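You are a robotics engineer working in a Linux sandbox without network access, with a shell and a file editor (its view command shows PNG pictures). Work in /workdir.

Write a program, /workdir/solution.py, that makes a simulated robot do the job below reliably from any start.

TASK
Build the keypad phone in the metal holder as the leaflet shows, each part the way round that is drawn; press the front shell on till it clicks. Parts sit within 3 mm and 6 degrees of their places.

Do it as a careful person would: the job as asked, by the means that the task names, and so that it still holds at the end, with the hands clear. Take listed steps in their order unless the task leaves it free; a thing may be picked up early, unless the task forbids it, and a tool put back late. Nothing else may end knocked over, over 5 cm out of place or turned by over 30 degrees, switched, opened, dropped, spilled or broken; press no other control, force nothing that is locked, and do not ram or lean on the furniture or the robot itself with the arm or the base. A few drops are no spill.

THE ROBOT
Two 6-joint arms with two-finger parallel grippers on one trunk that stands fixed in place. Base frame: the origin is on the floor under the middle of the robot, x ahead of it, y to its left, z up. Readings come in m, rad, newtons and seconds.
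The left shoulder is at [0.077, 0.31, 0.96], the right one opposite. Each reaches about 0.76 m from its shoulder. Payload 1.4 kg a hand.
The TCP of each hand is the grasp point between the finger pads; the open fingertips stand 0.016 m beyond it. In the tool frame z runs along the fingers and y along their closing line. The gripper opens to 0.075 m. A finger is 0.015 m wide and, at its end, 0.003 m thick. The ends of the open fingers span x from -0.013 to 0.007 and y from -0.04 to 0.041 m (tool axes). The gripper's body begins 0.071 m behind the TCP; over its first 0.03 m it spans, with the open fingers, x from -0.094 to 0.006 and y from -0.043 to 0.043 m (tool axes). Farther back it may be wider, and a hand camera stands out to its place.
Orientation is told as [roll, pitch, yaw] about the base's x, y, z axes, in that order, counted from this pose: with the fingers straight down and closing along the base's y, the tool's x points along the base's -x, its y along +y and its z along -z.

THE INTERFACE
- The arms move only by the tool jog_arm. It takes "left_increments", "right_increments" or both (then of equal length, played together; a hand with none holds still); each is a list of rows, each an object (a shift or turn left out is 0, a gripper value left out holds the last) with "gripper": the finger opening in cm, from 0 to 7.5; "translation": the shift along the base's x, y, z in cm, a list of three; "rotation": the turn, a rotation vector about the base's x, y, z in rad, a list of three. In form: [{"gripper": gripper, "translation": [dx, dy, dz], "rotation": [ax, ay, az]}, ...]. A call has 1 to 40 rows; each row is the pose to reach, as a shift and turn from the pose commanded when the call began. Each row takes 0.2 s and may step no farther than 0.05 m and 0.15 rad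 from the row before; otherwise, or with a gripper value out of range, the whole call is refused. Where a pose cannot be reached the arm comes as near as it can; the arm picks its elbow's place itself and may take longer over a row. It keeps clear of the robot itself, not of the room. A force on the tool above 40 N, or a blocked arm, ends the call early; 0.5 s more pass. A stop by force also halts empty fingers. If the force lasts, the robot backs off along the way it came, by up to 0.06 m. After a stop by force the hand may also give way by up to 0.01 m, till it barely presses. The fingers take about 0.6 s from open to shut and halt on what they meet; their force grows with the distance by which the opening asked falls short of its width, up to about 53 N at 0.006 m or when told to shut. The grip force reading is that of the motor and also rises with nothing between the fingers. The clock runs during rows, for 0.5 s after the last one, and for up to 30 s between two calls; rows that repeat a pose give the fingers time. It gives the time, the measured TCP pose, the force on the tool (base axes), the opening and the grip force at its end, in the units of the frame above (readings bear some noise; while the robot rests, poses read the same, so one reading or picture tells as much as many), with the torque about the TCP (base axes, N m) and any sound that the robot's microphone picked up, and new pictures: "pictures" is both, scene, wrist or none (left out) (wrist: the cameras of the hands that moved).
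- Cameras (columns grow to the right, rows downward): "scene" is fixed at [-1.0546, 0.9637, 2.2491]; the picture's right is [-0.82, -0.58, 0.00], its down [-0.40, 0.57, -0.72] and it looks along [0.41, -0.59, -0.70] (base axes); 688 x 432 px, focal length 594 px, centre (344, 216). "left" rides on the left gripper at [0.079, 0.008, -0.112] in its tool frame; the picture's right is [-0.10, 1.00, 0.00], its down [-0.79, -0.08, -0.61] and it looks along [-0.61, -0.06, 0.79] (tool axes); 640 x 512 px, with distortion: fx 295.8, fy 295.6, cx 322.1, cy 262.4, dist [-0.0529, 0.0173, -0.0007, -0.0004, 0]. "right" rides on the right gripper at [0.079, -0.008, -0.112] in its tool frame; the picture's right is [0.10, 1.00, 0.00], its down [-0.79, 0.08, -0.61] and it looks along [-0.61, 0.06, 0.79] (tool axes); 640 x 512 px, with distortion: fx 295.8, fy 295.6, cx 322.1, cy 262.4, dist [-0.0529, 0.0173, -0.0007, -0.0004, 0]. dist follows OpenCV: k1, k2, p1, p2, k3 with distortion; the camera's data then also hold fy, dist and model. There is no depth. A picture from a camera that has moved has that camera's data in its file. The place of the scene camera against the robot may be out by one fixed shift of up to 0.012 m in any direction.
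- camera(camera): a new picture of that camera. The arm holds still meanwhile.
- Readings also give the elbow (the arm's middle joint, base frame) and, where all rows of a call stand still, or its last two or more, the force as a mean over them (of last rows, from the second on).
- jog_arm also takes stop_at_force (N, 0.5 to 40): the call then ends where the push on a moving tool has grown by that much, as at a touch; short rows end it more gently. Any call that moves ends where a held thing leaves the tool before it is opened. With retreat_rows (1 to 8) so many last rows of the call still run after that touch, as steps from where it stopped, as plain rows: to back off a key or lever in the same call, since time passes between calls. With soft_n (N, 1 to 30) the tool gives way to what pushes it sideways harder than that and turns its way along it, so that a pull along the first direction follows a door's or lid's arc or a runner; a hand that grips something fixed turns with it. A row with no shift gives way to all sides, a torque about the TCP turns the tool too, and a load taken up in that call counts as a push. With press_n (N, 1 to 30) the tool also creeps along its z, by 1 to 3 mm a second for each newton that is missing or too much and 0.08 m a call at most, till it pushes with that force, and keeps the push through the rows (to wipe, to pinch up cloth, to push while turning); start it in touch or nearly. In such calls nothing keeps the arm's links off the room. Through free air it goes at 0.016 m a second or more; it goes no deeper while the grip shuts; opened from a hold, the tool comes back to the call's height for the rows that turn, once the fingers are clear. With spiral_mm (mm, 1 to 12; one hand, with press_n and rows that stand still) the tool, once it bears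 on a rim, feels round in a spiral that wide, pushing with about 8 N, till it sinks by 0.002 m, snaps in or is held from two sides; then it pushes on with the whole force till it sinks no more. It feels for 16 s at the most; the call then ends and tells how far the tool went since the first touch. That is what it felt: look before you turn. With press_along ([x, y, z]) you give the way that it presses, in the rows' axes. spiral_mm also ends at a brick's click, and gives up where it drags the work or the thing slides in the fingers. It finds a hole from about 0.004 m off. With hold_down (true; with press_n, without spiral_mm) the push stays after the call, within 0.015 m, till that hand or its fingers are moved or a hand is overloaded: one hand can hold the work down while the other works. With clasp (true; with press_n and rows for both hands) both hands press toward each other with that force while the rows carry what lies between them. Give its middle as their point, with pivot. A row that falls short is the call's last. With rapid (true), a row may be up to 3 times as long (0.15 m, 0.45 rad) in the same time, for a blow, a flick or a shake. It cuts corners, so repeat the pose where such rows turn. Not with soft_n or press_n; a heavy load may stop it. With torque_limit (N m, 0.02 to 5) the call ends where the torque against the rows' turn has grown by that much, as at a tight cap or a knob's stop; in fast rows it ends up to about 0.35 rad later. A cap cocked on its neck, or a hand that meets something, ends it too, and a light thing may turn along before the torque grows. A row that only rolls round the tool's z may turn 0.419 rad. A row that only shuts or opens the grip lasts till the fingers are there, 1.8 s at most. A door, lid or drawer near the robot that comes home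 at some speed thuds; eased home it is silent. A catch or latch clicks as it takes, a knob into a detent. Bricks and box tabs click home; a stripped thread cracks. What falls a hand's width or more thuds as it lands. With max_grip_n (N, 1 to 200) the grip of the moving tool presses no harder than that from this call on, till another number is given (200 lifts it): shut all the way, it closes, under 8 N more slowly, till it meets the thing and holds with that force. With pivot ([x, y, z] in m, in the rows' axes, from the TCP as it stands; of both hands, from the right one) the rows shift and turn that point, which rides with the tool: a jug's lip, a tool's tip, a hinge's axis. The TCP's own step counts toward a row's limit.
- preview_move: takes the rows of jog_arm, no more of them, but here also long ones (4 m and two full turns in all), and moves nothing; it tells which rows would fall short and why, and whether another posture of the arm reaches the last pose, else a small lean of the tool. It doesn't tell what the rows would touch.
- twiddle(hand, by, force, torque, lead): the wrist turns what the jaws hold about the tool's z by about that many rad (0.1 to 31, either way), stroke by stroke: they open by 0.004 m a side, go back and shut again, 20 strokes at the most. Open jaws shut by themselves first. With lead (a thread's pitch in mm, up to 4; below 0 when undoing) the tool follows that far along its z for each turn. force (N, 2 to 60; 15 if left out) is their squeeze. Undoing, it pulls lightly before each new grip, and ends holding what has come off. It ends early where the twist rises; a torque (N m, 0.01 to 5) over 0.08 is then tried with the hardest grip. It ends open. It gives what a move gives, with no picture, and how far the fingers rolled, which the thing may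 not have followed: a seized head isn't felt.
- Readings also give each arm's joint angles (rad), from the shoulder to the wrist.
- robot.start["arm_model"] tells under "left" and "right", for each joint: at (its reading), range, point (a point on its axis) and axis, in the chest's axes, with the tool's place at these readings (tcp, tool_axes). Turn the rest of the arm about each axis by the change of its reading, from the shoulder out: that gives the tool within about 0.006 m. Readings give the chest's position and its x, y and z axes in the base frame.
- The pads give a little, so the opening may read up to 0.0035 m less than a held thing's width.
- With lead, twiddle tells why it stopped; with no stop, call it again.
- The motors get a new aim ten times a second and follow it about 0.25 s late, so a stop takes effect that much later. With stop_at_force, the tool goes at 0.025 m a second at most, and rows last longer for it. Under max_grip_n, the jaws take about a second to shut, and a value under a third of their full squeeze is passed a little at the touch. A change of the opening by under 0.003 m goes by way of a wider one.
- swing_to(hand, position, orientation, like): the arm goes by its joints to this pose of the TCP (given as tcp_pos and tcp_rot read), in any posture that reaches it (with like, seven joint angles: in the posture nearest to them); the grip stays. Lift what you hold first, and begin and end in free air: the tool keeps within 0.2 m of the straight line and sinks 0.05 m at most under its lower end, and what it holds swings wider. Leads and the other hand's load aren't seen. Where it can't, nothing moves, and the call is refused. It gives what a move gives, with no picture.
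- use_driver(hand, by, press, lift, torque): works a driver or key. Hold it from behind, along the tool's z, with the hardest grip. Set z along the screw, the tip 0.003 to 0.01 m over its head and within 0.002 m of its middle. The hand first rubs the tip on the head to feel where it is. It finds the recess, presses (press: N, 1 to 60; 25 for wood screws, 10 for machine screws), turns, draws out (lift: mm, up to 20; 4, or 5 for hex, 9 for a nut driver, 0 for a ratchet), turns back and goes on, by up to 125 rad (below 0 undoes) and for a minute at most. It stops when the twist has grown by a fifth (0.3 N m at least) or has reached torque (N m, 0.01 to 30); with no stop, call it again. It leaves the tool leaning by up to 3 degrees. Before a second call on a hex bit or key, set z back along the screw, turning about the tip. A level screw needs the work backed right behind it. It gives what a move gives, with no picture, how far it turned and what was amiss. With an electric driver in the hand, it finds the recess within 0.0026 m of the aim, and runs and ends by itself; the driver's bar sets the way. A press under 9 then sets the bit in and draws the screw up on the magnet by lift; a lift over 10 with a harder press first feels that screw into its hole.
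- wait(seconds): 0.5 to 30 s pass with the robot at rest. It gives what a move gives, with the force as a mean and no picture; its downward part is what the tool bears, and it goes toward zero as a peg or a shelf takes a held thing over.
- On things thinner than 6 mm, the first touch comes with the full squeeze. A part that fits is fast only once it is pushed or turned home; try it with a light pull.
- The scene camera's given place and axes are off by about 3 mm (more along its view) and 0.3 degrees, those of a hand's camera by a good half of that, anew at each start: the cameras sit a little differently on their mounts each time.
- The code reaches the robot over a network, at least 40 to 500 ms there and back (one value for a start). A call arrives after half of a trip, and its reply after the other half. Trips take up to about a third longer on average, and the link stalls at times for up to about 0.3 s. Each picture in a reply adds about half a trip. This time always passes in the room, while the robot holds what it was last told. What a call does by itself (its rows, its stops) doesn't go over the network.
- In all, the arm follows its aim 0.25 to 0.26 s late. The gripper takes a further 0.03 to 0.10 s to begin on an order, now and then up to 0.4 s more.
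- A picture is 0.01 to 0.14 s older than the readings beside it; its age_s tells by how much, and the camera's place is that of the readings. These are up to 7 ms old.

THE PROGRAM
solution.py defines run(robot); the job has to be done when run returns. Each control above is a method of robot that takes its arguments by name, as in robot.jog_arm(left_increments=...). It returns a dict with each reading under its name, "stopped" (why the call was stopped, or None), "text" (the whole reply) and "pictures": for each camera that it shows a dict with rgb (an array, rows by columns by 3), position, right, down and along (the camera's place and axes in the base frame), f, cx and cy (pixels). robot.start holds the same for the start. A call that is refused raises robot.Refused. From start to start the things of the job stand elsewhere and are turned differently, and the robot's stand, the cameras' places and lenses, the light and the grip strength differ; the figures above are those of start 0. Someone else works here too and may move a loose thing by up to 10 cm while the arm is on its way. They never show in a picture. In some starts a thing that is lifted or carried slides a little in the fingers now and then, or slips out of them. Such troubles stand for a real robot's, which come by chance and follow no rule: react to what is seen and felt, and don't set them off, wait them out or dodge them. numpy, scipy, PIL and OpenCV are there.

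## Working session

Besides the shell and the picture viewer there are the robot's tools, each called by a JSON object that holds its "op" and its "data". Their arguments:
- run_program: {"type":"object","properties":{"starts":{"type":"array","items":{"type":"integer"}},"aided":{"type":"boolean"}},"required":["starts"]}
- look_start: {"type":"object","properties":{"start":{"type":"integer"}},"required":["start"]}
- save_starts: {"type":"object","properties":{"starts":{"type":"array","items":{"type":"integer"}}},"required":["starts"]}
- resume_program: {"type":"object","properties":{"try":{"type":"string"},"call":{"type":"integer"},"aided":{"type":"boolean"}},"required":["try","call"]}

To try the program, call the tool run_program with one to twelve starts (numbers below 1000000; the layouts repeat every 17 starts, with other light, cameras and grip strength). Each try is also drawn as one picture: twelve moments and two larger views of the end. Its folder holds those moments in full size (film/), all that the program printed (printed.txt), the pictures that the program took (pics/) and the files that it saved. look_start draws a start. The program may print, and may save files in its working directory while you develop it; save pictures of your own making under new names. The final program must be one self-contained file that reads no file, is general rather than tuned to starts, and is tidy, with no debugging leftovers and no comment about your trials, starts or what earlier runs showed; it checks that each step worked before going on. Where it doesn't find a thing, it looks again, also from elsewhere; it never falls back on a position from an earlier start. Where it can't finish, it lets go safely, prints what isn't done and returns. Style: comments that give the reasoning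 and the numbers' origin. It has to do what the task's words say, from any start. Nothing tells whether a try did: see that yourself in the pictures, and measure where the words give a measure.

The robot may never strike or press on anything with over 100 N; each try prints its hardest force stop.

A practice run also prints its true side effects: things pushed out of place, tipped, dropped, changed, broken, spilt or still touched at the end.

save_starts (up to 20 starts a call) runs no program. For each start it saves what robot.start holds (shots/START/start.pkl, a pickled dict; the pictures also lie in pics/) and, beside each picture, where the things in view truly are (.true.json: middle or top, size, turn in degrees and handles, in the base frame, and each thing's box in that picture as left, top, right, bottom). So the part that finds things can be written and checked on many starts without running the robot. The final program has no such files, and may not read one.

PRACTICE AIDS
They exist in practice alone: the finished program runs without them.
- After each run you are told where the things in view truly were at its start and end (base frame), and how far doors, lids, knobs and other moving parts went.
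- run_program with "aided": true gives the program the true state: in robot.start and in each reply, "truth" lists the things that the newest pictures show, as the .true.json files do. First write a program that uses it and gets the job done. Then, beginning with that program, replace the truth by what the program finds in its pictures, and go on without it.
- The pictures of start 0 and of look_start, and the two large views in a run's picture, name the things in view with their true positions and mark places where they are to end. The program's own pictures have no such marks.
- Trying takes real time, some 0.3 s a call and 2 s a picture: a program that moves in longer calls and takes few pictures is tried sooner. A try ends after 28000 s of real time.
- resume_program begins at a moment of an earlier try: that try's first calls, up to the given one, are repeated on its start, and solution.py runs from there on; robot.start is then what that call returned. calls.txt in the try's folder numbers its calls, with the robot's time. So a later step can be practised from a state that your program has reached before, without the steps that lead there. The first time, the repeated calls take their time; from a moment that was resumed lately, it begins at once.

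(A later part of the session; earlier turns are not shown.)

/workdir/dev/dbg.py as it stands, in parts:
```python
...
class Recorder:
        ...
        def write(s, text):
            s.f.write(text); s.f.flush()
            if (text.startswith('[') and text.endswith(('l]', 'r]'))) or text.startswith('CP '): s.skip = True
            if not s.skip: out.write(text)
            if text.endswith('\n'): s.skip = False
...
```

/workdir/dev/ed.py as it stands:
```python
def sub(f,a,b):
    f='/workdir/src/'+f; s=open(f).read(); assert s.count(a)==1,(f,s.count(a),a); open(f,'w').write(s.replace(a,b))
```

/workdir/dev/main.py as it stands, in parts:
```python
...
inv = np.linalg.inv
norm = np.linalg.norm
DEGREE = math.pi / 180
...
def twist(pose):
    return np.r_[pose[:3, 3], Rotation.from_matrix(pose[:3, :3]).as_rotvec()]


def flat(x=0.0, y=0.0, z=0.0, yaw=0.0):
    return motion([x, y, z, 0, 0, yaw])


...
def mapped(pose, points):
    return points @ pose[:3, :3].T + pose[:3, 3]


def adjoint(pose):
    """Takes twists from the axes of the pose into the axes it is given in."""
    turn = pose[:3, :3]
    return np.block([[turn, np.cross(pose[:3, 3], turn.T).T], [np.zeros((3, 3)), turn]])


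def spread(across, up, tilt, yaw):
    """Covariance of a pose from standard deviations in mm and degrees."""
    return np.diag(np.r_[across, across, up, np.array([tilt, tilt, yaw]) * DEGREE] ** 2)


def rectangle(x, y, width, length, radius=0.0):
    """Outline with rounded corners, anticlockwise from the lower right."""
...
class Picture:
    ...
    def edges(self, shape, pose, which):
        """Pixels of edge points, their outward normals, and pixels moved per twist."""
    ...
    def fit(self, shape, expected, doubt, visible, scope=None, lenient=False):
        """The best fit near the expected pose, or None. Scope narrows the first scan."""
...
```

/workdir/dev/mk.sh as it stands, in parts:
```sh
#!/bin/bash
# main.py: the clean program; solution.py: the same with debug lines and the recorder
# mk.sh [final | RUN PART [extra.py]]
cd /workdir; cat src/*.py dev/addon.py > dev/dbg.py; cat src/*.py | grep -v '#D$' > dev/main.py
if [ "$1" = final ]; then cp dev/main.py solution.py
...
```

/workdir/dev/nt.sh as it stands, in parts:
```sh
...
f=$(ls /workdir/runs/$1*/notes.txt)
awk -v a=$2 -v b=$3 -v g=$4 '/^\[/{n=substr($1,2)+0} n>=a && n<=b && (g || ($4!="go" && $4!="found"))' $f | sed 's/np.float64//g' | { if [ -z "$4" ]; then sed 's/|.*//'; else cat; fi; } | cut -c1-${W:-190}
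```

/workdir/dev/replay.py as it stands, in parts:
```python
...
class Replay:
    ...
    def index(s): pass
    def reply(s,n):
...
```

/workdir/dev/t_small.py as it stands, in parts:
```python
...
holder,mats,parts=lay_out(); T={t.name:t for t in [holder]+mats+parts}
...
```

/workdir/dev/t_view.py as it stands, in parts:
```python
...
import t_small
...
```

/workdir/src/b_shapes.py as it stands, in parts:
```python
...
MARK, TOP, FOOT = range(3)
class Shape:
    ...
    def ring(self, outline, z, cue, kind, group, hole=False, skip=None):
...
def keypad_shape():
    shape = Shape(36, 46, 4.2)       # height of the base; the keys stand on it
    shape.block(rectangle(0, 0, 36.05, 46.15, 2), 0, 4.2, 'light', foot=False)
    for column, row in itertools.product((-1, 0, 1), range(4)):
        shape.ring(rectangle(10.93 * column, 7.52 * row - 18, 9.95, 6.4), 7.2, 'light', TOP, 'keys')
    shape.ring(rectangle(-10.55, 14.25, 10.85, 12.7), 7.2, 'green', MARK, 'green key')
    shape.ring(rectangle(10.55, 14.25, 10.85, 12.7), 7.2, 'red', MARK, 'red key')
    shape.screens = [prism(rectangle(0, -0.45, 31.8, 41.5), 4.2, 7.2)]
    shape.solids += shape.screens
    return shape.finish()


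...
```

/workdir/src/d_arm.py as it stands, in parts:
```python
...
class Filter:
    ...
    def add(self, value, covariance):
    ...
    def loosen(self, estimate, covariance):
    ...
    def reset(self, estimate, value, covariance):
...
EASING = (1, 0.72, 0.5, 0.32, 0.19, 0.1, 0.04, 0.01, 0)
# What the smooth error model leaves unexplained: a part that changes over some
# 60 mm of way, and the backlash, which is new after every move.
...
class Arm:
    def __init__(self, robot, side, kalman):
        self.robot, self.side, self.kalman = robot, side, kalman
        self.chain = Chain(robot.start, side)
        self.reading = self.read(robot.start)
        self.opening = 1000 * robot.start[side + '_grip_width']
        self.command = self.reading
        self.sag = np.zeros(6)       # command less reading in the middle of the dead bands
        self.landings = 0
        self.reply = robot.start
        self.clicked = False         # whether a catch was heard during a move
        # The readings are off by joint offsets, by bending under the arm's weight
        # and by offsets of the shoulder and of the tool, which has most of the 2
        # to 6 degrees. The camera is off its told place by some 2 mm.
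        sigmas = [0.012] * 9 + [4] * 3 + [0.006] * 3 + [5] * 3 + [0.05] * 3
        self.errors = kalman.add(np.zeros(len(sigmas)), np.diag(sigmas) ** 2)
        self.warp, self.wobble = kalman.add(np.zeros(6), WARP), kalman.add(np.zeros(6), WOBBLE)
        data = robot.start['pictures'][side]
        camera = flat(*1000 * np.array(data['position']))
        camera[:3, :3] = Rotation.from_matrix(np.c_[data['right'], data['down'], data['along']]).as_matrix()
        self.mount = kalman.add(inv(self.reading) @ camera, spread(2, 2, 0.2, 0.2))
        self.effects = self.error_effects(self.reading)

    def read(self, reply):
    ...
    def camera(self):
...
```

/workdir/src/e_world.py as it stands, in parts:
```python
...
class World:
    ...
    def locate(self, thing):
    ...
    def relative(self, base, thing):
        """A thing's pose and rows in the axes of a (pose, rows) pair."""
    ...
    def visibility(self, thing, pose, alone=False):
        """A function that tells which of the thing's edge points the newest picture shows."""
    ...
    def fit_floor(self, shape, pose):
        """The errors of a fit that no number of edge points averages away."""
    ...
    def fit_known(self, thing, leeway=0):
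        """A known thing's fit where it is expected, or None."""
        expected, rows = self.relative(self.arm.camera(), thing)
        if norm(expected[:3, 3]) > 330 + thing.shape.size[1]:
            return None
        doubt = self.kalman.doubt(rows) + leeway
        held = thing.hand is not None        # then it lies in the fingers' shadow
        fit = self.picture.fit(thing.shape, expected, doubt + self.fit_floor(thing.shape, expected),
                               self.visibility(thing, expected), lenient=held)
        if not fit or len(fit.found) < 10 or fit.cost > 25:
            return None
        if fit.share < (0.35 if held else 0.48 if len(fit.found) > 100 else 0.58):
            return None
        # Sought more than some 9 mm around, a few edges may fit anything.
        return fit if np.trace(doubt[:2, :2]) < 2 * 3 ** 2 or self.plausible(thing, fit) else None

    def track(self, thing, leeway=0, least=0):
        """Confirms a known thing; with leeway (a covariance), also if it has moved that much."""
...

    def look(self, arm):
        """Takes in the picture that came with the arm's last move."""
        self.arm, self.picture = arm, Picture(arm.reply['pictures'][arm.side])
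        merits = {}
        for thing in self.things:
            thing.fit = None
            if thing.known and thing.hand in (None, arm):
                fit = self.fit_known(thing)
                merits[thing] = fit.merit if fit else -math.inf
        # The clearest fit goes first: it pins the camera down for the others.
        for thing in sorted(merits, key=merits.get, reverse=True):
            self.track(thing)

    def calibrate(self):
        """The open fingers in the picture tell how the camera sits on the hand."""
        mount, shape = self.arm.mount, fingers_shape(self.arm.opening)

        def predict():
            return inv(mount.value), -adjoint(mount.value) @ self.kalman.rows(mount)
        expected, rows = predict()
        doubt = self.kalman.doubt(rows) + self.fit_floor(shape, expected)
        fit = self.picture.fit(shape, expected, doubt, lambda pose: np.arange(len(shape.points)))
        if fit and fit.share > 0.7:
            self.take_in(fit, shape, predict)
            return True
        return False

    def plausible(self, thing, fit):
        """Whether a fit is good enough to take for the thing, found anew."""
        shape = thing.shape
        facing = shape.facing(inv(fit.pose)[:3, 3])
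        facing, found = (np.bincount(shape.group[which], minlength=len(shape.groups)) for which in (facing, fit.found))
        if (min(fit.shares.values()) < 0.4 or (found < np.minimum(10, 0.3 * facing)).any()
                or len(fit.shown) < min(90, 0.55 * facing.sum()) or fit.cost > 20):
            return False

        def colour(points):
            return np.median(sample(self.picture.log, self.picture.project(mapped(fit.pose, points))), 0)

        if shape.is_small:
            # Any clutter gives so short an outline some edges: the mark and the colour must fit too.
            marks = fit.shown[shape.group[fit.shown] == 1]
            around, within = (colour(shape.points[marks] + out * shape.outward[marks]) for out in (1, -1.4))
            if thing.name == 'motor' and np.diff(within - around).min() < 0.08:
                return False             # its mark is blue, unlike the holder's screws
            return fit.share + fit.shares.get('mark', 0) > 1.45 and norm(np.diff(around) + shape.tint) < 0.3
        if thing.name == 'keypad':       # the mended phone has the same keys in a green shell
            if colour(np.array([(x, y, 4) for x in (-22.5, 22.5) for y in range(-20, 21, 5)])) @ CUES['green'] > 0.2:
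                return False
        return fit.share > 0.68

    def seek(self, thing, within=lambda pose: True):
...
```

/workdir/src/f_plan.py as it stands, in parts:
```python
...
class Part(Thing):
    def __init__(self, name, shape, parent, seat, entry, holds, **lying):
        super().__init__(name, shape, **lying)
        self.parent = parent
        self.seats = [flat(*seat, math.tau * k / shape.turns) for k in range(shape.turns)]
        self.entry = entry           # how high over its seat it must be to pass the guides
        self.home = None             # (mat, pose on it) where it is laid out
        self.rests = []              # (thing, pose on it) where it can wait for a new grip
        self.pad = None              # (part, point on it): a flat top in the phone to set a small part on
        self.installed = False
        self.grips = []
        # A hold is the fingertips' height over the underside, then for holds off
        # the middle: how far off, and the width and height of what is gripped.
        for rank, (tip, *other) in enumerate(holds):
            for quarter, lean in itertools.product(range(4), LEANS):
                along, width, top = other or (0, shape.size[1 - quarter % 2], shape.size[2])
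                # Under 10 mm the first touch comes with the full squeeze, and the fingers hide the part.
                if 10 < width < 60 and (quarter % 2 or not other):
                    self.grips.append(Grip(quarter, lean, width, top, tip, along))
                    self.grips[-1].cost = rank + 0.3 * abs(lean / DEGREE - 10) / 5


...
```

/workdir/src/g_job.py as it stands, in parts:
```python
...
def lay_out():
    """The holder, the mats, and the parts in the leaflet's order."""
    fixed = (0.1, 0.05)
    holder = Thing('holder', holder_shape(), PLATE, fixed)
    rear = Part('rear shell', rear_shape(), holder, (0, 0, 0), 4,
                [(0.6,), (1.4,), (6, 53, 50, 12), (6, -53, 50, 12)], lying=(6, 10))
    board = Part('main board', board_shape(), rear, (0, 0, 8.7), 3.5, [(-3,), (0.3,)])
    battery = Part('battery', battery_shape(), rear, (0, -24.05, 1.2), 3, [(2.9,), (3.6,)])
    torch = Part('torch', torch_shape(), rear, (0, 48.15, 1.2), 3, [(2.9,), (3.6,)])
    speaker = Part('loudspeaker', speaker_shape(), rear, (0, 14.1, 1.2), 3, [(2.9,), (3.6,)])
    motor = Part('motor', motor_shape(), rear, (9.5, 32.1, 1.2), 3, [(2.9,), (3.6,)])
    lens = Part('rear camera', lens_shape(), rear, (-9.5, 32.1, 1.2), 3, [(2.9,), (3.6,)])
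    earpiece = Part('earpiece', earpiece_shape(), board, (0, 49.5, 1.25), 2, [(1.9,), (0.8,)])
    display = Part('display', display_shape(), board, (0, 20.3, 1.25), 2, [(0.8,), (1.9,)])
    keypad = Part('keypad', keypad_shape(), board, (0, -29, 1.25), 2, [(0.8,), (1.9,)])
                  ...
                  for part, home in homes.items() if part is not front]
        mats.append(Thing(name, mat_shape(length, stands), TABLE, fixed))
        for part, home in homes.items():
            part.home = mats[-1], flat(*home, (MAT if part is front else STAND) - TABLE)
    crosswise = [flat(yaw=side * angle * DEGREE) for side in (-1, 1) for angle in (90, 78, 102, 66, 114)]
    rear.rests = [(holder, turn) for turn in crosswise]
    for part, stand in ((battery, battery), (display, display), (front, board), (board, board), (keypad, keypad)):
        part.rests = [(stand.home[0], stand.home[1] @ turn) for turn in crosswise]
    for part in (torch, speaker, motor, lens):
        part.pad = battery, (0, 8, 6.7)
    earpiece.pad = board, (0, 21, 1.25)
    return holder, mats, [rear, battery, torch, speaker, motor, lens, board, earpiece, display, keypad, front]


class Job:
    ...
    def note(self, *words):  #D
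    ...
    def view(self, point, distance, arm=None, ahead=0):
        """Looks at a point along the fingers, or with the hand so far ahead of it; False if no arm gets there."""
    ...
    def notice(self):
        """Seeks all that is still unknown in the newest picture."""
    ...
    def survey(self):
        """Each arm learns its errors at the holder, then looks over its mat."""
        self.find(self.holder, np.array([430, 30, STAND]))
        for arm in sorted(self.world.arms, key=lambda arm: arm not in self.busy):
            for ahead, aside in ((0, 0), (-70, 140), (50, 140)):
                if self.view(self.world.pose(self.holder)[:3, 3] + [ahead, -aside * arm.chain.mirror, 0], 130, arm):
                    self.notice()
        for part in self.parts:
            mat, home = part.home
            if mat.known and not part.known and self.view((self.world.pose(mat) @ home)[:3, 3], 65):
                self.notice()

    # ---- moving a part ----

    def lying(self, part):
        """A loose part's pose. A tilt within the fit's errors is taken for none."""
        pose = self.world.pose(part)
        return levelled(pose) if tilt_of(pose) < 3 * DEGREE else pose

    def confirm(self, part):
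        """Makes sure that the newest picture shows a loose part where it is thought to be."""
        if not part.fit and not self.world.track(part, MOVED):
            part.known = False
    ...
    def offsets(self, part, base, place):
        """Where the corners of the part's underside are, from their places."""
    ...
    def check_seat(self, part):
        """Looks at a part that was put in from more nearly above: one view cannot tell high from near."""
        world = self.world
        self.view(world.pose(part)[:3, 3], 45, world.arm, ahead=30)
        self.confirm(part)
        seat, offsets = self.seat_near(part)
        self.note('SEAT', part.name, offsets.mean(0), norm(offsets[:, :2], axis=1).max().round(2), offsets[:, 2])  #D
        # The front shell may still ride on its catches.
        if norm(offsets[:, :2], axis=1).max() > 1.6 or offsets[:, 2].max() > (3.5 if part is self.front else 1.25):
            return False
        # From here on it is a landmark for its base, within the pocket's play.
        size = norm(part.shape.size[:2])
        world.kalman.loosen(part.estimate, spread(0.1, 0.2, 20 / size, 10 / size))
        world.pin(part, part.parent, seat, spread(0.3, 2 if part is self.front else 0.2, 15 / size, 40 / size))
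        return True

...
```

View /tmp/a.png

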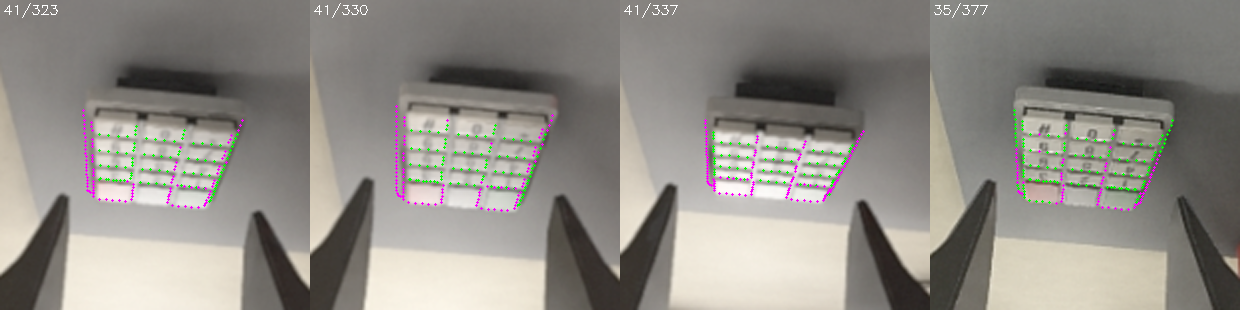

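```bash
cd /workdir/dev; python - <<'E'
from ed import sub
s=open('/workdir/src/e_world.py').read(); a=s.index("    def look(self, arm):"); b=s.index("    def calibrate(")
s=s[:a]+'''    def agree(self, fits, a, b):
        """Whether two things' fits lie to each other as their estimates do."""
        pose, rows = self.relative(self.locate(a), b)
        doubt = self.kalman.doubt(rows)
        for thing, carry in ((a, adjoint(inv(pose))), (b, np.eye(6))):
            blur = inv(fits[thing].weights + inv(spread(30, 30, 10, 10))) + self.fit_floor(thing.shape, fits[thing].pose)
            doubt = doubt + carry @ blur @ carry.T
        error = twist(inv(fits[a].pose @ pose) @ fits[b].pose)
        return error @ inv(doubt) @ error < 30

    def track_all(self):
        """Gives how many of the large things in view are confirmed, less how many are not."""
        things = [thing for thing in self.things if thing.known and thing.hand in (None, self.arm)]
        fits = {thing: fit for thing in things if (fit := self.fit_known(thing))}
        # The first fit pins the camera down for the others. A thing that was moved
        # would mislead, so it is the clearest of those that most others agree with.
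        ranks = {a: (sum(self.agree(fits, a, b) for b in fits), fits[a].merit) for a in fits}
        balance = 0
        for thing in sorted(things, key=lambda thing: ranks.get(thing, (0, 0)), reverse=True):
            pose = self.relative(self.arm.camera(), thing)[0]
            if self.track(thing):
                balance += not thing.shape.is_small
            elif norm(pose[:3, 3]) < 300 and len(self.visibility(thing, pose)(pose)) > 80:
                balance -= not thing.shape.is_small
        return balance

    def look(self, arm):
        """Takes in the picture that came with the arm's last move."""
        self.arm, self.picture = arm, Picture(arm.reply['pictures'][arm.side])
        for thing in self.things:
            thing.fit = None
        if self.track_all() < -1:        # then it is the arm that is misjudged
            print('RECAL', arm.robot.n)  #D
            for thing in self.things:
                thing.fit = None
            self.kalman.loosen(arm.errors, ARM_ERRORS / 2)
            self.track_all()

'''+s[b:]
open('/workdir/src/e_world.py','w').write(s)
sub('d_arm.py','''        # The readings are off by joint offsets, by bending under the arm's weight
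        # and by offsets of the shoulder and of the tool, which has most of the 2
        # to 6 degrees. The camera is off its told place by some 2 mm.
        sigmas = [0.012] * 9 + [4] * 3 + [0.006] * 3 + [5] * 3 + [0.05] * 3
        self.errors = kalman.add(np.zeros(len(sigmas)), np.diag(sigmas) ** 2)
''','''        self.errors = kalman.add(np.zeros(len(ARM_ERRORS)), ARM_ERRORS)
''')
sub('d_arm.py',"camera, spread(2, 2, 0.2, 0.2))","camera, spread(2, 2, 0.2, 0.2))     # as the maker tells")
sub('d_arm.py',"# What the smooth error model leaves",'''# The readings are off by joint offsets, by bending under the arm's weight and by
# offsets of the shoulder and of the tool, which has most of the 2 to 6 degrees.
ARM_ERRORS = np.diag([0.012] * 9 + [4] * 3 + [0.006] * 3 + [5] * 3 + [0.05] * 3) ** 2
# What the smooth error model leaves''')
sub('e_world.py',"        return fit.share > 0.68\n","""        # The edges of parts that lie in a row can pass for half of a mat's end.
        return fit.share > 0.68 and fit.shares.get('ends', 1) > 0.6
""")
sub('e_world.py',"        if fit.share < (0.35 if held else 0.48 if len(fit.found) > 100 else 0.58):","        if fit.share < (0.35 if held else 0.45 if len(fit.found) > 80 else 0.58):")
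sub('b_shapes.py',"0, 4.2, 'light', foot=False)\n    for column","0, 4.2, 'light')\n    for column")
sub('b_shapes.py',"    shape.ring(rectangle(-10.55, 14.25, 10.85, 12.7), 7.2, 'green', MARK, 'green key')","    shape.ring(rectangle(-10.55, 14.25, 10.85, 12.7), 7.2, 'green', MARK, 'green key')")
sub('f_plan.py',"rank + 0.3 * abs(lean / DEGREE - 10) / 5","rank + 0.06 * abs(lean / DEGREE - 10) + 0.05 * max(0, lean / DEGREE - 20) ** 2")
sub('f_plan.py',"                    self.grips[-1].cost =","                    # A steep lean gives the camera a grazing view, with glare.\n                    self.grips[-1].cost =")
sub('g_job.py',"(0, 0, 8.7), 3.5","(0, 0, 9.1), 3.1")
sub('g_job.py','''    for part in (torch, speaker, motor, lens):
        part.pad''','''    for part in (earpiece, display, keypad):     # both arms reach the board's stand
        part.rests += [(board.home[0], board.home[1] @ flat(yaw=yaw)) for yaw in (0, math.pi)]
    for part in (torch, speaker, motor, lens):
        part.pad''')
sub('g_job.py','''            if mat.known and not part.known and self.view((self.world.pose(mat) @ home)[:3, 3], 65):
                self.notice()
''','''            if mat.known and not part.known and self.view((self.world.pose(mat) @ home)[:3, 3], 65):
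                self.notice()
        for mat in self.mats:
            self.check_mat(mat)

    def check_mat(self, mat):
        """A mat has few edges. Where most of its parts lie aside of their stands, it is misjudged."""
        shifts = [mapped(inv(self.world.pose(mat)), self.world.pose(part)[:3, 3]) - part.home[1][:3, 3]
                  for part in self.parts[1:-1] if part.known and part.home[0] is mat]
        if mat.known and len(shifts) > 2 and norm(shift := np.median(shifts, 0)[:2]) > 8:
            self.note('MAT', shift)  #D
            self.world.kalman.reset(mat.estimate, self.world.pose(mat) @ flat(*shift), spread(3, 0.1, 0.05, 1))
''')
sub('g_job.py','''        # The front shell may still ride on its catches.
        if norm(offsets[:, :2], axis=1).max() > 1.6 or offsets[:, 2].max() > (3.5 if part is self.front else 1.25):
            return False''','''        # The front shell may still ride on its catches. What comes out alike again and again is a bias
        # of the pictures, so the limits grow, though not to the 3 mm that the task allows.
        slack = 0.3 * min(part.checks, 3)
        part.checks += 1
        if (norm(offsets[:, :2], axis=1).max() > 1.6 + slack
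                or offsets[:, 2].max() > (3.5 if part is self.front else 1.45 + slack)):
            return False''')
sub('f_plan.py',"        self.installed = False\n","        self.checks = 0              # how often it was looked at in its seat\n        self.installed = False\n")
E
bash mk.sh; D=1 python t_view.py keypad 024_start41:322,323,330,337 024_start35:377,376 | cut -c1-220; V=1 python ov.py 024_start35 17 "" 1 2>&1 | sed 's/np.float64//g' | cut -c1-200 | tail -12
```

```text
024_start41 322 logged 0.68 now (0.71, {'outline': 0.59, 'keys': 0.95, 'green key': 0.23, 'red key': 0.55}, 214, array([ 0.09,  0.08,  0.04, -0.  , -0.  , -0.  ])) tilt 50 dist 180
024_start41 323 logged 0 now (0.48, {'outline': 0.52, 'keys': 0.61, 'green key': 0.0, 'red key': 0.23}, 213, array([ 1.14,  0.82, -0.58, -0.  , -0.  , -0.01])) tilt 59 dist 159
024_start41 330 logged 0 now (0.51, {'outline': 0.52, 'keys': 0.69, 'green key': 0.0, 'red key': 0.23}, 213, array([ 0.92,  0.31, -0.35, -0.  , -0.01, -0.01])) tilt 55 dist 160
024_start41 337 logged 0 now (0.41, {'outline': 0.22, 'keys': 0.75, 'green key': 0.0, 'red key': 0.0}, 213, array([-0.02,  1.11, -0.95, -0.  , -0.  , -0.01])) tilt 65 dist 158
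024_start35 377 logged 0.63 now (0.65, {'outline': 0.56, 'keys': 0.8, 'green key': 0.32, 'red key': 0.64}, 212, array([-0.02,  0.36, -0.13, -0.  ,  0.  , -0.  ])) tilt 58 dist 157
024_start35 376 logged 0.87 now (0.9, {'outline': 0.96, 'keys': 0.88, 'green key': 1.0, 'red key': 0.73}, 208, array([-0.02,  0.19, -0.13, -0.  ,  0.  , -0.  ])) tilt 48 dist 184
[5 25s l] found motor [613.81 289.96 751.82] 51.4 0.4 {'outline': (1.0), 'mark': (1.0)} | holder:0.83/0 rear s:0.61/11 main b:0.94/1 right :0.93/1 displa:0.90/0 torch:0.90/0 motor:1.00/0
[5 25s l] found rear camera [558.86 291.06 751.86] -1.4 0.8 {'outline': (0.9814814814814815), 'mark': (1.0)} | holder:0.83/0 rear s:0.61/11 main b:0.94/1 right :0.93/1 displa:0.90/0 torch:0.90/0 motor
[7 35s l] go [2.39 0.44 2.56] | holder:0.95/1 main b:0.91/2 right :0.73/0
[7 35s l] found left mat [512.2  245.29 740.  ] 89.3 0.0 {'sides': (0.9722222222222222), 'ends': (1.0)} | holder:0.95/1 main b:0.91/2 left m:0.98/0 right :0.73/0
[7 35s l] found battery [422.76 291.51 752.41] 89.5 0.8 {'outline': (0.5176470588235295), 'strip': (1.0)} | holder:0.95/1 main b:0.91/2 left m:0.98/0 right :0.73/0 batter:0.70/0
[7 35s l] found keypad [ 546.08 -149.34  752.34] -94.8 0.5 {'outline': (0.5757575757575758), 'keys': (0.6666666666666666), 'green key': (0.8636363636363636), 'red key': (1.0)} | holder:0.95/1 main b:0
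[9 43s l] go [-0.66 -0.21 -0.48] | holder:0.82/3 left m:1.00/0 right :0.62/0 torch:0.96/4 motor:1.00/0 rear c:0.91/2
[9 43s l] found front shell [574.06 -59.59 743.43] -94.4 0.3 {'outline': (1.0), 'screen window': (0.65625), 'key window': (0.8787878787878788), 'slot': (0.5714285714285714)} | holder:0.82/3 front :0.9
[9 43s l] found loudspeaker [502.19 291.11 751.6 ] 178.9 0.8 {'outline': (0.7906976744186046), 'mark': (1.0)} | holder:0.82/3 front :0.91/1 left m:1.00/0 right :0.62/0 loudsp:0.85/0 torch:0.96/4 motor
[13 58s r] go [ 0.55 -9.27 -1.06] | holder:0.78/2 front :0.90/19 main b:0.94/0 left m:0.95/11 right :0.68/11 batter:0.87/6
[15 63s r] go [0.41 0.93 1.97] | holder:0.75/1 front :0.93/2 main b:0.97/2 left m:1.00/0 right :1.00/16 keypad:0.85/1 displa:1.00/0 earpie:0.86/1
done
```

```bash
cd /workdir; ls; wc -l src/*; ls runs | tail -10; cat dev/mk.sh
```

```text
dev
pics
runs
shots
solution.py
src
start0
  116 src/a_geometry.py
  238 src/b_shapes.py
  241 src/c_vision.py
  315 src/d_arm.py
  243 src/e_world.py
  152 src/f_plan.py
  527 src/g_job.py
 1832 total
021_start20
022_start20
023_start18
023_start21
023_start23
023_start24
024_start35
024_start38
024_start40
024_start41
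#!/bin/bash
# main.py: the clean program; solution.py: the same with debug lines and the recorder
# mk.sh [final | RUN PART [extra.py]]
cd /workdir; cat src/*.py dev/addon.py > dev/dbg.py; cat src/*.py | grep -v '#D$' > dev/main.py
if [ "$1" = final ]; then cp dev/main.py solution.py
elif [ -n "$1" ]; then f=$(ls /workdir/runs/$1*/cp_$2.pkl); sed "s#^RESUME = None#RESUME = '$f'#" dev/dbg.py > solution.py; grep "^CP $(echo $2 | tr _ ' ')" $(dirname $f)/notes.txt; [ -n "$3" ] && cat dev/$3 >> solution.py
else cp dev/dbg.py solution.py; fi
python -c "import ast;ast.parse(open('solution.py').read());ast.parse(open('dev/main.py').read())"
```

{"op": "run_program", "data": {"starts": [52,58,51,56]}}

```text
start 52: the program ran to its end; ended at 776 s after 301 calls; force stops 0; side effects: none; picture: runs/025_start52/film.png
truly, at the start (base frame, m): rear shell middle [0.515, 0.049, 0.76], turned 103.0 degrees; small battery middle [0.421, 0.293, 0.755], turned 90.0 degrees; loudspeaker middle [0.501, 0.293, 0.755], turned 0.0 degrees; rear camera middle [0.556, 0.292, 0.755], turned -90.0 degrees; torch module middle [0.571, 0.207, 0.755], turned 0.0 degrees; main board middle [0.421, -0.042, 0.754], turned -94.0 degrees; display module middle [0.394, -0.136, 0.754], turned 86.0 degrees; earpiece middle [0.469, -0.141, 0.754], turned -94.0 degrees; keypad middle [0.549, -0.147, 0.756], turned -94.0 degrees; front shell middle [0.575, -0.056, 0.75], turned -94.0 degrees; parts rest middle [0.497, -0.098, 0.746], turned -94.0 degrees; mended phone middle [0.455, -0.26, 0.748], turned -86.0 degrees; brown mailer left inner wall middle [0.455, -0.381, 0.741], turned to -0.0 degrees (shut 90.0, open 0.0); boxed charger middle [0.595, -0.26, 0.749],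 turned -95.0 degrees; brown mailer left wall top middle [0.455, -0.413, 0.741], turned to -0.0 degrees (shut 90.0, open 0.0); brown mailer left front ear middle [0.376, -0.455, 0.741], turned to -0.0 degrees (shut 90.0, open 0.0)
truly, at the end (base frame, m): rear shell middle [0.505, 0.08, 0.756], turned -90.0 degrees; small battery middle [0.481, 0.079, 0.755], turned -90.0 degrees; main board middle [0.505, 0.08, 0.761], turned -90.0 degrees; display module middle [0.394, -0.136, 0.754], turned 86.0 degrees; earpiece middle [0.469, -0.141, 0.754], turned -94.0 degrees; keypad middle [0.549, -0.147, 0.756], turned -94.0 degrees; front shell middle [0.575, -0.056, 0.75], turned -94.0 degrees; brown mailer left front ear middle [0.376, -0.455, 0.741], turned to -0.0 degrees (shut 90.0, open 0.0); brown mailer front wall middle [0.375, -0.565, 0.741], turned to 0.0 degrees (shut 90.0, open 0.0); brown mailer left wall top middle [0.455, -0.413, 0.741], turned to -0.0 degrees (shut 90.0, open 0.0); brown mailer left outer wall middle [0.455, -0.445, 0.741], turned to -0.0 degrees (shut 90.0, open 0.0); brown mailer left inner wall middle [0.455, -0.381, 0.741], turned to -0.0 degrees (shut 90.0, open 0.0); brown mailer middle [0.455, -0.565, 0.741], turned -90.0 degrees; mended phone middle [0.455, -0.26, 0.748], turned -86.0 degrees; brown mailer left back ear middle [0.534, -0.455, 0.741], turned to 0.0 degrees (shut 90.0, open 0.0); brown mailer right front ear middle [0.376, -0.675, 0.741], turned to -0.0 degrees (shut 90.0, open 0.0)
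truly, parts that move: brown mailer left inner wall turns from 90 (shut) to 0 (open) degrees: -0 at the start, -0 to -0 on the way, -0 at the end; brown mailer left wall top turns from 90 (shut) to 0 (open) degrees: -0 at the start, -0 to -0 on the way, -0 at the end; brown mailer left front ear turns from 90 (shut) to 0 (open) degrees: -0 at the start, -0 to -0 on the way, -0 at the end; brown mailer front wall turns from 90 (shut) to 0 (open) degrees: 0 at the start, 0 to 0 on the way, 0 at the end; brown mailer left outer wall turns from 90 (shut) to 0 (open) degrees: -0 at the start, -0 to -0 on the way, -0 at the end; brown mailer left back ear turns from 90 (shut) to 0 (open) degrees: 0 at the start, 0 to 0 on the way, 0 at the end; brown mailer right front ear turns from 90 (shut) to 0 (open) degrees: -0 at the start, -0 to -0 on the way, -0 at the end
Trying again: the motor is not down in its seat.
Trying again: the right arm cannot reach.
Trying again: the right arm cannot reach.
Trying again: the right arm cannot reach.
Trying again: the right arm cannot reach.
Trying again: the right arm cannot reach.
Giving up: the left arm fell short. Not done: fitting the earpiece, fitting the display, fitting the keypad, fitting the front shell, pressing the front shell on.
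real seconds 1166

start 58: the program ran to its end; ended at 1302 s after 465 calls; force stops 0; side effects: none; picture: runs/025_start58/film.png
truly, at the start (base frame, m): rear shell middle [0.413, 0.231, 0.758], turned 103.0 degrees; small battery middle [0.344, 0.324, 0.755], turned 94.0 degrees; loudspeaker middle [0.424, 0.329, 0.755], turned 4.0 degrees; rear camera middle [0.479, 0.333, 0.755], turned -86.0 degrees; vibration motor middle [0.534, 0.337, 0.755], turned -86.0 degrees; torch module middle [0.5, 0.25, 0.755], turned 4.0 degrees; main board middle [0.409, 0.019, 0.754], turned -101.0 degrees; display module middle [0.371, -0.07, 0.754], turned 79.0 degrees; earpiece middle [0.445, -0.085, 0.754], turned -101.0 degrees; keypad middle [0.524, -0.1, 0.756], turned -101.0 degrees; front shell middle [0.545, 0.008, 0.75], turned 110.0 degrees; brown mailer left front ear middle [0.326, -0.405, 0.741], turned to -0.0 degrees (shut 90.0, open 0.0); brown mailer left outer wall middle [0.405, -0.395, 0.741], turned to -0.0 degrees (shut 90.0, open 0.0); brown mailer left wall top middle [0.405, -0.362, 0.741], turned to -0.0 degrees (shut 90.0, open 0.0); brown mailer front wall middle [0.325, -0.515, 0.741], turned to 0.0 degrees (shut 90.0, open 0.0); brown mailer left inner wall middle [0.405, -0.331, 0.741], turned to -0.0 degrees (shut 90.0, open 0.0)
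truly, at the end (base frame, m): rear shell middle [0.455, 0.13, 0.756], turned -90.0 degrees; display module middle [0.476, 0.13, 0.762], turned -90.0 degrees; keypad middle [0.426, 0.129, 0.764], turned -90.0 degrees; front shell middle [0.455, 0.13, 0.761], turned -90.0 degrees; brown mailer left front ear middle [0.326, -0.405, 0.741], turned to -0.0 degrees (shut 90.0, open 0.0); brown mailer front wall middle [0.325, -0.515, 0.741], turned to 0.0 degrees (shut 90.0, open 0.0); brown mailer left outer wall middle [0.405, -0.395, 0.741], turned to -0.0 degrees (shut 90.0, open 0.0); brown mailer left wall top middle [0.405, -0.362, 0.741], turned to -0.0 degrees (shut 90.0, open 0.0); brown mailer middle [0.405, -0.515, 0.741], turned -90.0 degrees; brown mailer left inner wall middle [0.405, -0.331, 0.741], turned to -0.0 degrees (shut 90.0, open 0.0); brown mailer right front ear middle [0.326, -0.625, 0.741], turned to -0.0 degrees (shut 90.0, open 0.0); brown mailer left back ear middle [0.484, -0.405, 0.741], turned to 0.0 degrees (shut 90.0, open 0.0); parts rest middle [0.437, 0.285, 0.746], turned -86.0 degrees; brown mailer back wall middle [0.486, -0.515, 0.741], turned to -0.0 degrees (shut 90.0, open 0.0); brown mailer right outer wall middle [0.405, -0.635, 0.741], turned to -0.0 degrees (shut 90.0, open 0.0); mended phone middle [0.405, -0.21, 0.748], turned -86.0 degrees
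truly, parts that move: brown mailer left front ear turns from 90 (shut) to 0 (open) degrees: -0 at the start, -0 to -0 on the way, -0 at the end; brown mailer left outer wall turns from 90 (shut) to 0 (open) degrees: -0 at the start, -0 to -0 on the way, -0 at the end; brown mailer left wall top turns from 90 (shut) to 0 (open) degrees: -0 at the start, -0 to -0 on the way, -0 at the end; brown mailer front wall turns from 90 (shut) to 0 (open) degrees: 0 at the start, 0 to 0 on the way, 0 at the end; brown mailer left inner wall turns from 90 (shut) to 0 (open) degrees: -0 at the start, -0 to -0 on the way, -0 at the end; brown mailer right front ear turns from 90 (shut) to 0 (open) degrees: -0 at the start, -0 to -0 on the way, -0 at the end; brown mailer left back ear turns from 90 (shut) to 0 (open) degrees: 0 at the start, 0 to 0 on the way, 0 at the end; brown mailer left lid wing turns from 90 (shut) to 0 (open) degrees: 0 at the start, 0 to 0 on the way, 0 at the end
Trying again: the earpiece does not go into its place.
The phone is built, and its front shell has clicked on.
real seconds 1896

start 51: the program ran to its end; ended at 786 s after 247 calls; force stops 0; side effects: none; picture: runs/025_start51/film.png
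truly, at the start (base frame, m): rear shell middle [0.523, 0.0, 0.758], turned 158.0 degrees; small battery middle [0.386, 0.19, 0.755], turned 89.0 degrees; loudspeaker middle [0.466, 0.189, 0.755], turned -1.0 degrees; rear camera middle [0.521, 0.188, 0.755], turned -91.0 degrees; vibration motor middle [0.576, 0.187, 0.755], turned -91.0 degrees; torch module middle [0.535, 0.102, 0.755], turned -1.0 degrees; main board middle [0.483, -0.125, 0.754], turned -92.0 degrees; display module middle [0.459, -0.219, 0.754], turned 88.0 degrees; earpiece middle [0.534, -0.222, 0.754], turned -92.0 degrees; keypad middle [0.614, -0.225, 0.756], turned -92.0 degrees; front shell middle [0.638, -0.134, 0.75], turned -92.0 degrees; mended phone middle [0.455, -0.36, 0.748], turned -86.0 degrees; parts rest middle [0.561, -0.178, 0.746], turned -92.0 degrees; parts rest middle [0.476, 0.143, 0.746], turned -91.0 degrees; boxed charger middle [0.595, -0.36, 0.749], turned -95.0 degrees; brown mailer left inner wall middle [0.455, -0.481, 0.741], turned to -0.0 degrees (shut 90.0, open 0.0)
truly, at the end (base frame, m): rear shell middle [0.505, -0.02, 0.756], turned -90.0 degrees; small battery middle [0.481, -0.02, 0.755], turned -90.0 degrees; torch module middle [0.552, -0.02, 0.757], turned 91.0 degrees; main board middle [0.483, -0.125, 0.754], turned -92.0 degrees; display module middle [0.459, -0.219, 0.754], turned 88.0 degrees; keypad middle [0.614, -0.225, 0.756], turned -92.0 degrees; front shell middle [0.638, -0.134, 0.75], turned -92.0 degrees; brown mailer left front ear middle [0.376, -0.555, 0.741], turned to -0.0 degrees (shut 90.0, open 0.0); mended phone middle [0.455, -0.36, 0.748], turned -86.0 degrees; brown mailer left inner wall middle [0.455, -0.481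, 0.741], turned to -0.0 degrees (shut 90.0, open 0.0); brown mailer left wall top middle [0.455, -0.513, 0.741], turned to -0.0 degrees (shut 90.0, open 0.0); brown mailer left outer wall middle [0.455, -0.545, 0.741], turned to -0.0 degrees (shut 90.0, open 0.0); brown mailer front wall middle [0.375, -0.665, 0.741], turned to 0.0 degrees (shut 90.0, open 0.0); brown mailer left back ear middle [0.534, -0.555, 0.741], turned to 0.0 degrees (shut 90.0, open 0.0); brown mailer middle [0.455, -0.665, 0.741], turned -90.0 degrees; boxed charger middle [0.595, -0.36, 0.749], turned -95.0 degrees
truly, parts that move: brown mailer left inner wall turns from 90 (shut) to 0 (open) degrees: -0 at the start, -0 to -0 on the way, -0 at the end; brown mailer left front ear turns from 90 (shut) to 0 (open) degrees: -0 at the start, -0 to -0 on the way, -0 at the end; brown mailer left wall top turns from 90 (shut) to 0 (open) degrees: -0 at the start, -0 to -0 on the way, -0 at the end; brown mailer left outer wall turns from 90 (shut) to 0 (open) degrees: -0 at the start, -0 to -0 on the way, -0 at the end; brown mailer front wall turns from 90 (shut) to 0 (open) degrees: 0 at the start, 0 to 0 on the way, 0 at the end; brown mailer left back ear turns from 90 (shut) to 0 (open) degrees: 0 at the start, 0 to 0 on the way, 0 at the end
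Trying again: the left arm cannot reach.
Trying again: the fingers did not close on the rear shell.
Trying again: the fingers did not close on the rear shell.
Trying again: the torch does not go into its place.
Trying again: the torch is not where it was.
Giving up: the torch is nowhere to be seen. Not done: fitting the torch, fitting the loudspeaker, fitting the motor, fitting the rear camera, fitting the main board, fitting the earpiece, fitting the display, fitting the keypad, fitting the front shell, pressing the front shell on.
real seconds 1065

start 56: the program ran to its end; ended at 1067 s after 337 calls; force stops 0; side effects: none; picture: runs/025_start56/film.png
truly, at the start (base frame, m): rear shell middle [0.395, 0.026, 0.759], turned -18.0 degrees; small battery middle [0.344, 0.168, 0.755], turned 93.0 degrees; loudspeaker middle [0.424, 0.172, 0.755], turned 3.0 degrees; rear camera middle [0.479, 0.175, 0.755], turned -87.0 degrees; vibration motor middle [0.534, 0.178, 0.755], turned -87.0 degrees; torch module middle [0.499, 0.091, 0.755], turned 3.0 degrees; main board middle [0.389, -0.163, 0.754], turned -88.0 degrees; display module middle [0.371, -0.259, 0.754], turned 92.0 degrees; earpiece middle [0.446, -0.257, 0.754], turned -88.0 degrees; keypad middle [0.526, -0.255, 0.756], turned -88.0 degrees; front shell middle [0.519, -0.149, 0.75], turned 97.0 degrees; parts rest middle [0.437, 0.128, 0.746], turned -87.0 degrees; parts rest middle [0.47, -0.211, 0.746], turned -88.0 degrees; mended phone middle [0.405, -0.36, 0.748], turned -86.0 degrees; boxed charger middle [0.545, -0.36, 0.749], turned -95.0 degrees; brown mailer left inner wall middle [0.405, -0.481, 0.741], turned to -0.0 degrees (shut 90.0, open 0.0)
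truly, at the end (base frame, m): rear shell middle [0.455, -0.02, 0.756], turned -90.0 degrees; main board middle [0.455, -0.02, 0.761], turned -90.0 degrees; display module middle [0.476, -0.019, 0.762], turned -90.0 degrees; keypad middle [0.426, -0.019, 0.764], turned -90.0 degrees; front shell middle [0.455, -0.02, 0.761], turned -90.0 degrees; brown mailer left front ear middle [0.326, -0.555, 0.741], turned to -0.0 degrees (shut 90.0, open 0.0); mended phone middle [0.405, -0.36, 0.748], turned -86.0 degrees; brown mailer left inner wall middle [0.405, -0.481, 0.741], turned to -0.0 degrees (shut 90.0, open 0.0); brown mailer left wall top middle [0.405, -0.513, 0.741], turned to -0.0 degrees (shut 90.0, open 0.0); brown mailer left outer wall middle [0.405, -0.545, 0.741], turned to -0.0 degrees (shut 90.0, open 0.0); brown mailer front wall middle [0.325, -0.665, 0.741], turned to 0.0 degrees (shut 90.0, open 0.0); brown mailer left back ear middle [0.484, -0.555, 0.741], turned to 0.0 degrees (shut 90.0, open 0.0); brown mailer middle [0.405, -0.665, 0.741], turned -90.0 degrees; boxed charger middle [0.545, -0.36, 0.749], turned -95.0 degrees; parts rest middle [0.47, -0.211, 0.746], turned -88.0 degrees; brown mailer back wall middle [0.486, -0.665, 0.741], turned to -0.0 degrees (shut 90.0, open 0.0)
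truly, parts that move: brown mailer left inner wall turns from 90 (shut) to 0 (open) degrees: -0 at the start, -0 to -0 on the way, -0 at the end; brown mailer left front ear turns from 90 (shut) to 0 (open) degrees: -0 at the start, -0 to -0 on the way, -0 at the end; brown mailer left wall top turns from 90 (shut) to 0 (open) degrees: -0 at the start, -0 to -0 on the way, -0 at the end; brown mailer left outer wall turns from 90 (shut) to 0 (open) degrees: -0 at the start, -0 to -0 on the way, -0 at the end; brown mailer front wall turns from 90 (shut) to 0 (open) degrees: 0 at the start, 0 to 0 on the way, 0 at the end; brown mailer left back ear turns from 90 (shut) to 0 (open) degrees: 0 at the start, 0 to 0 on the way, 0 at the end; brown mailer back wall turns from 90 (shut) to 0 (open) degrees: -0 at the start, -0 to -0 on the way, -0 at the end
The phone is built, and its front shell has clicked on.
real seconds 1480
```

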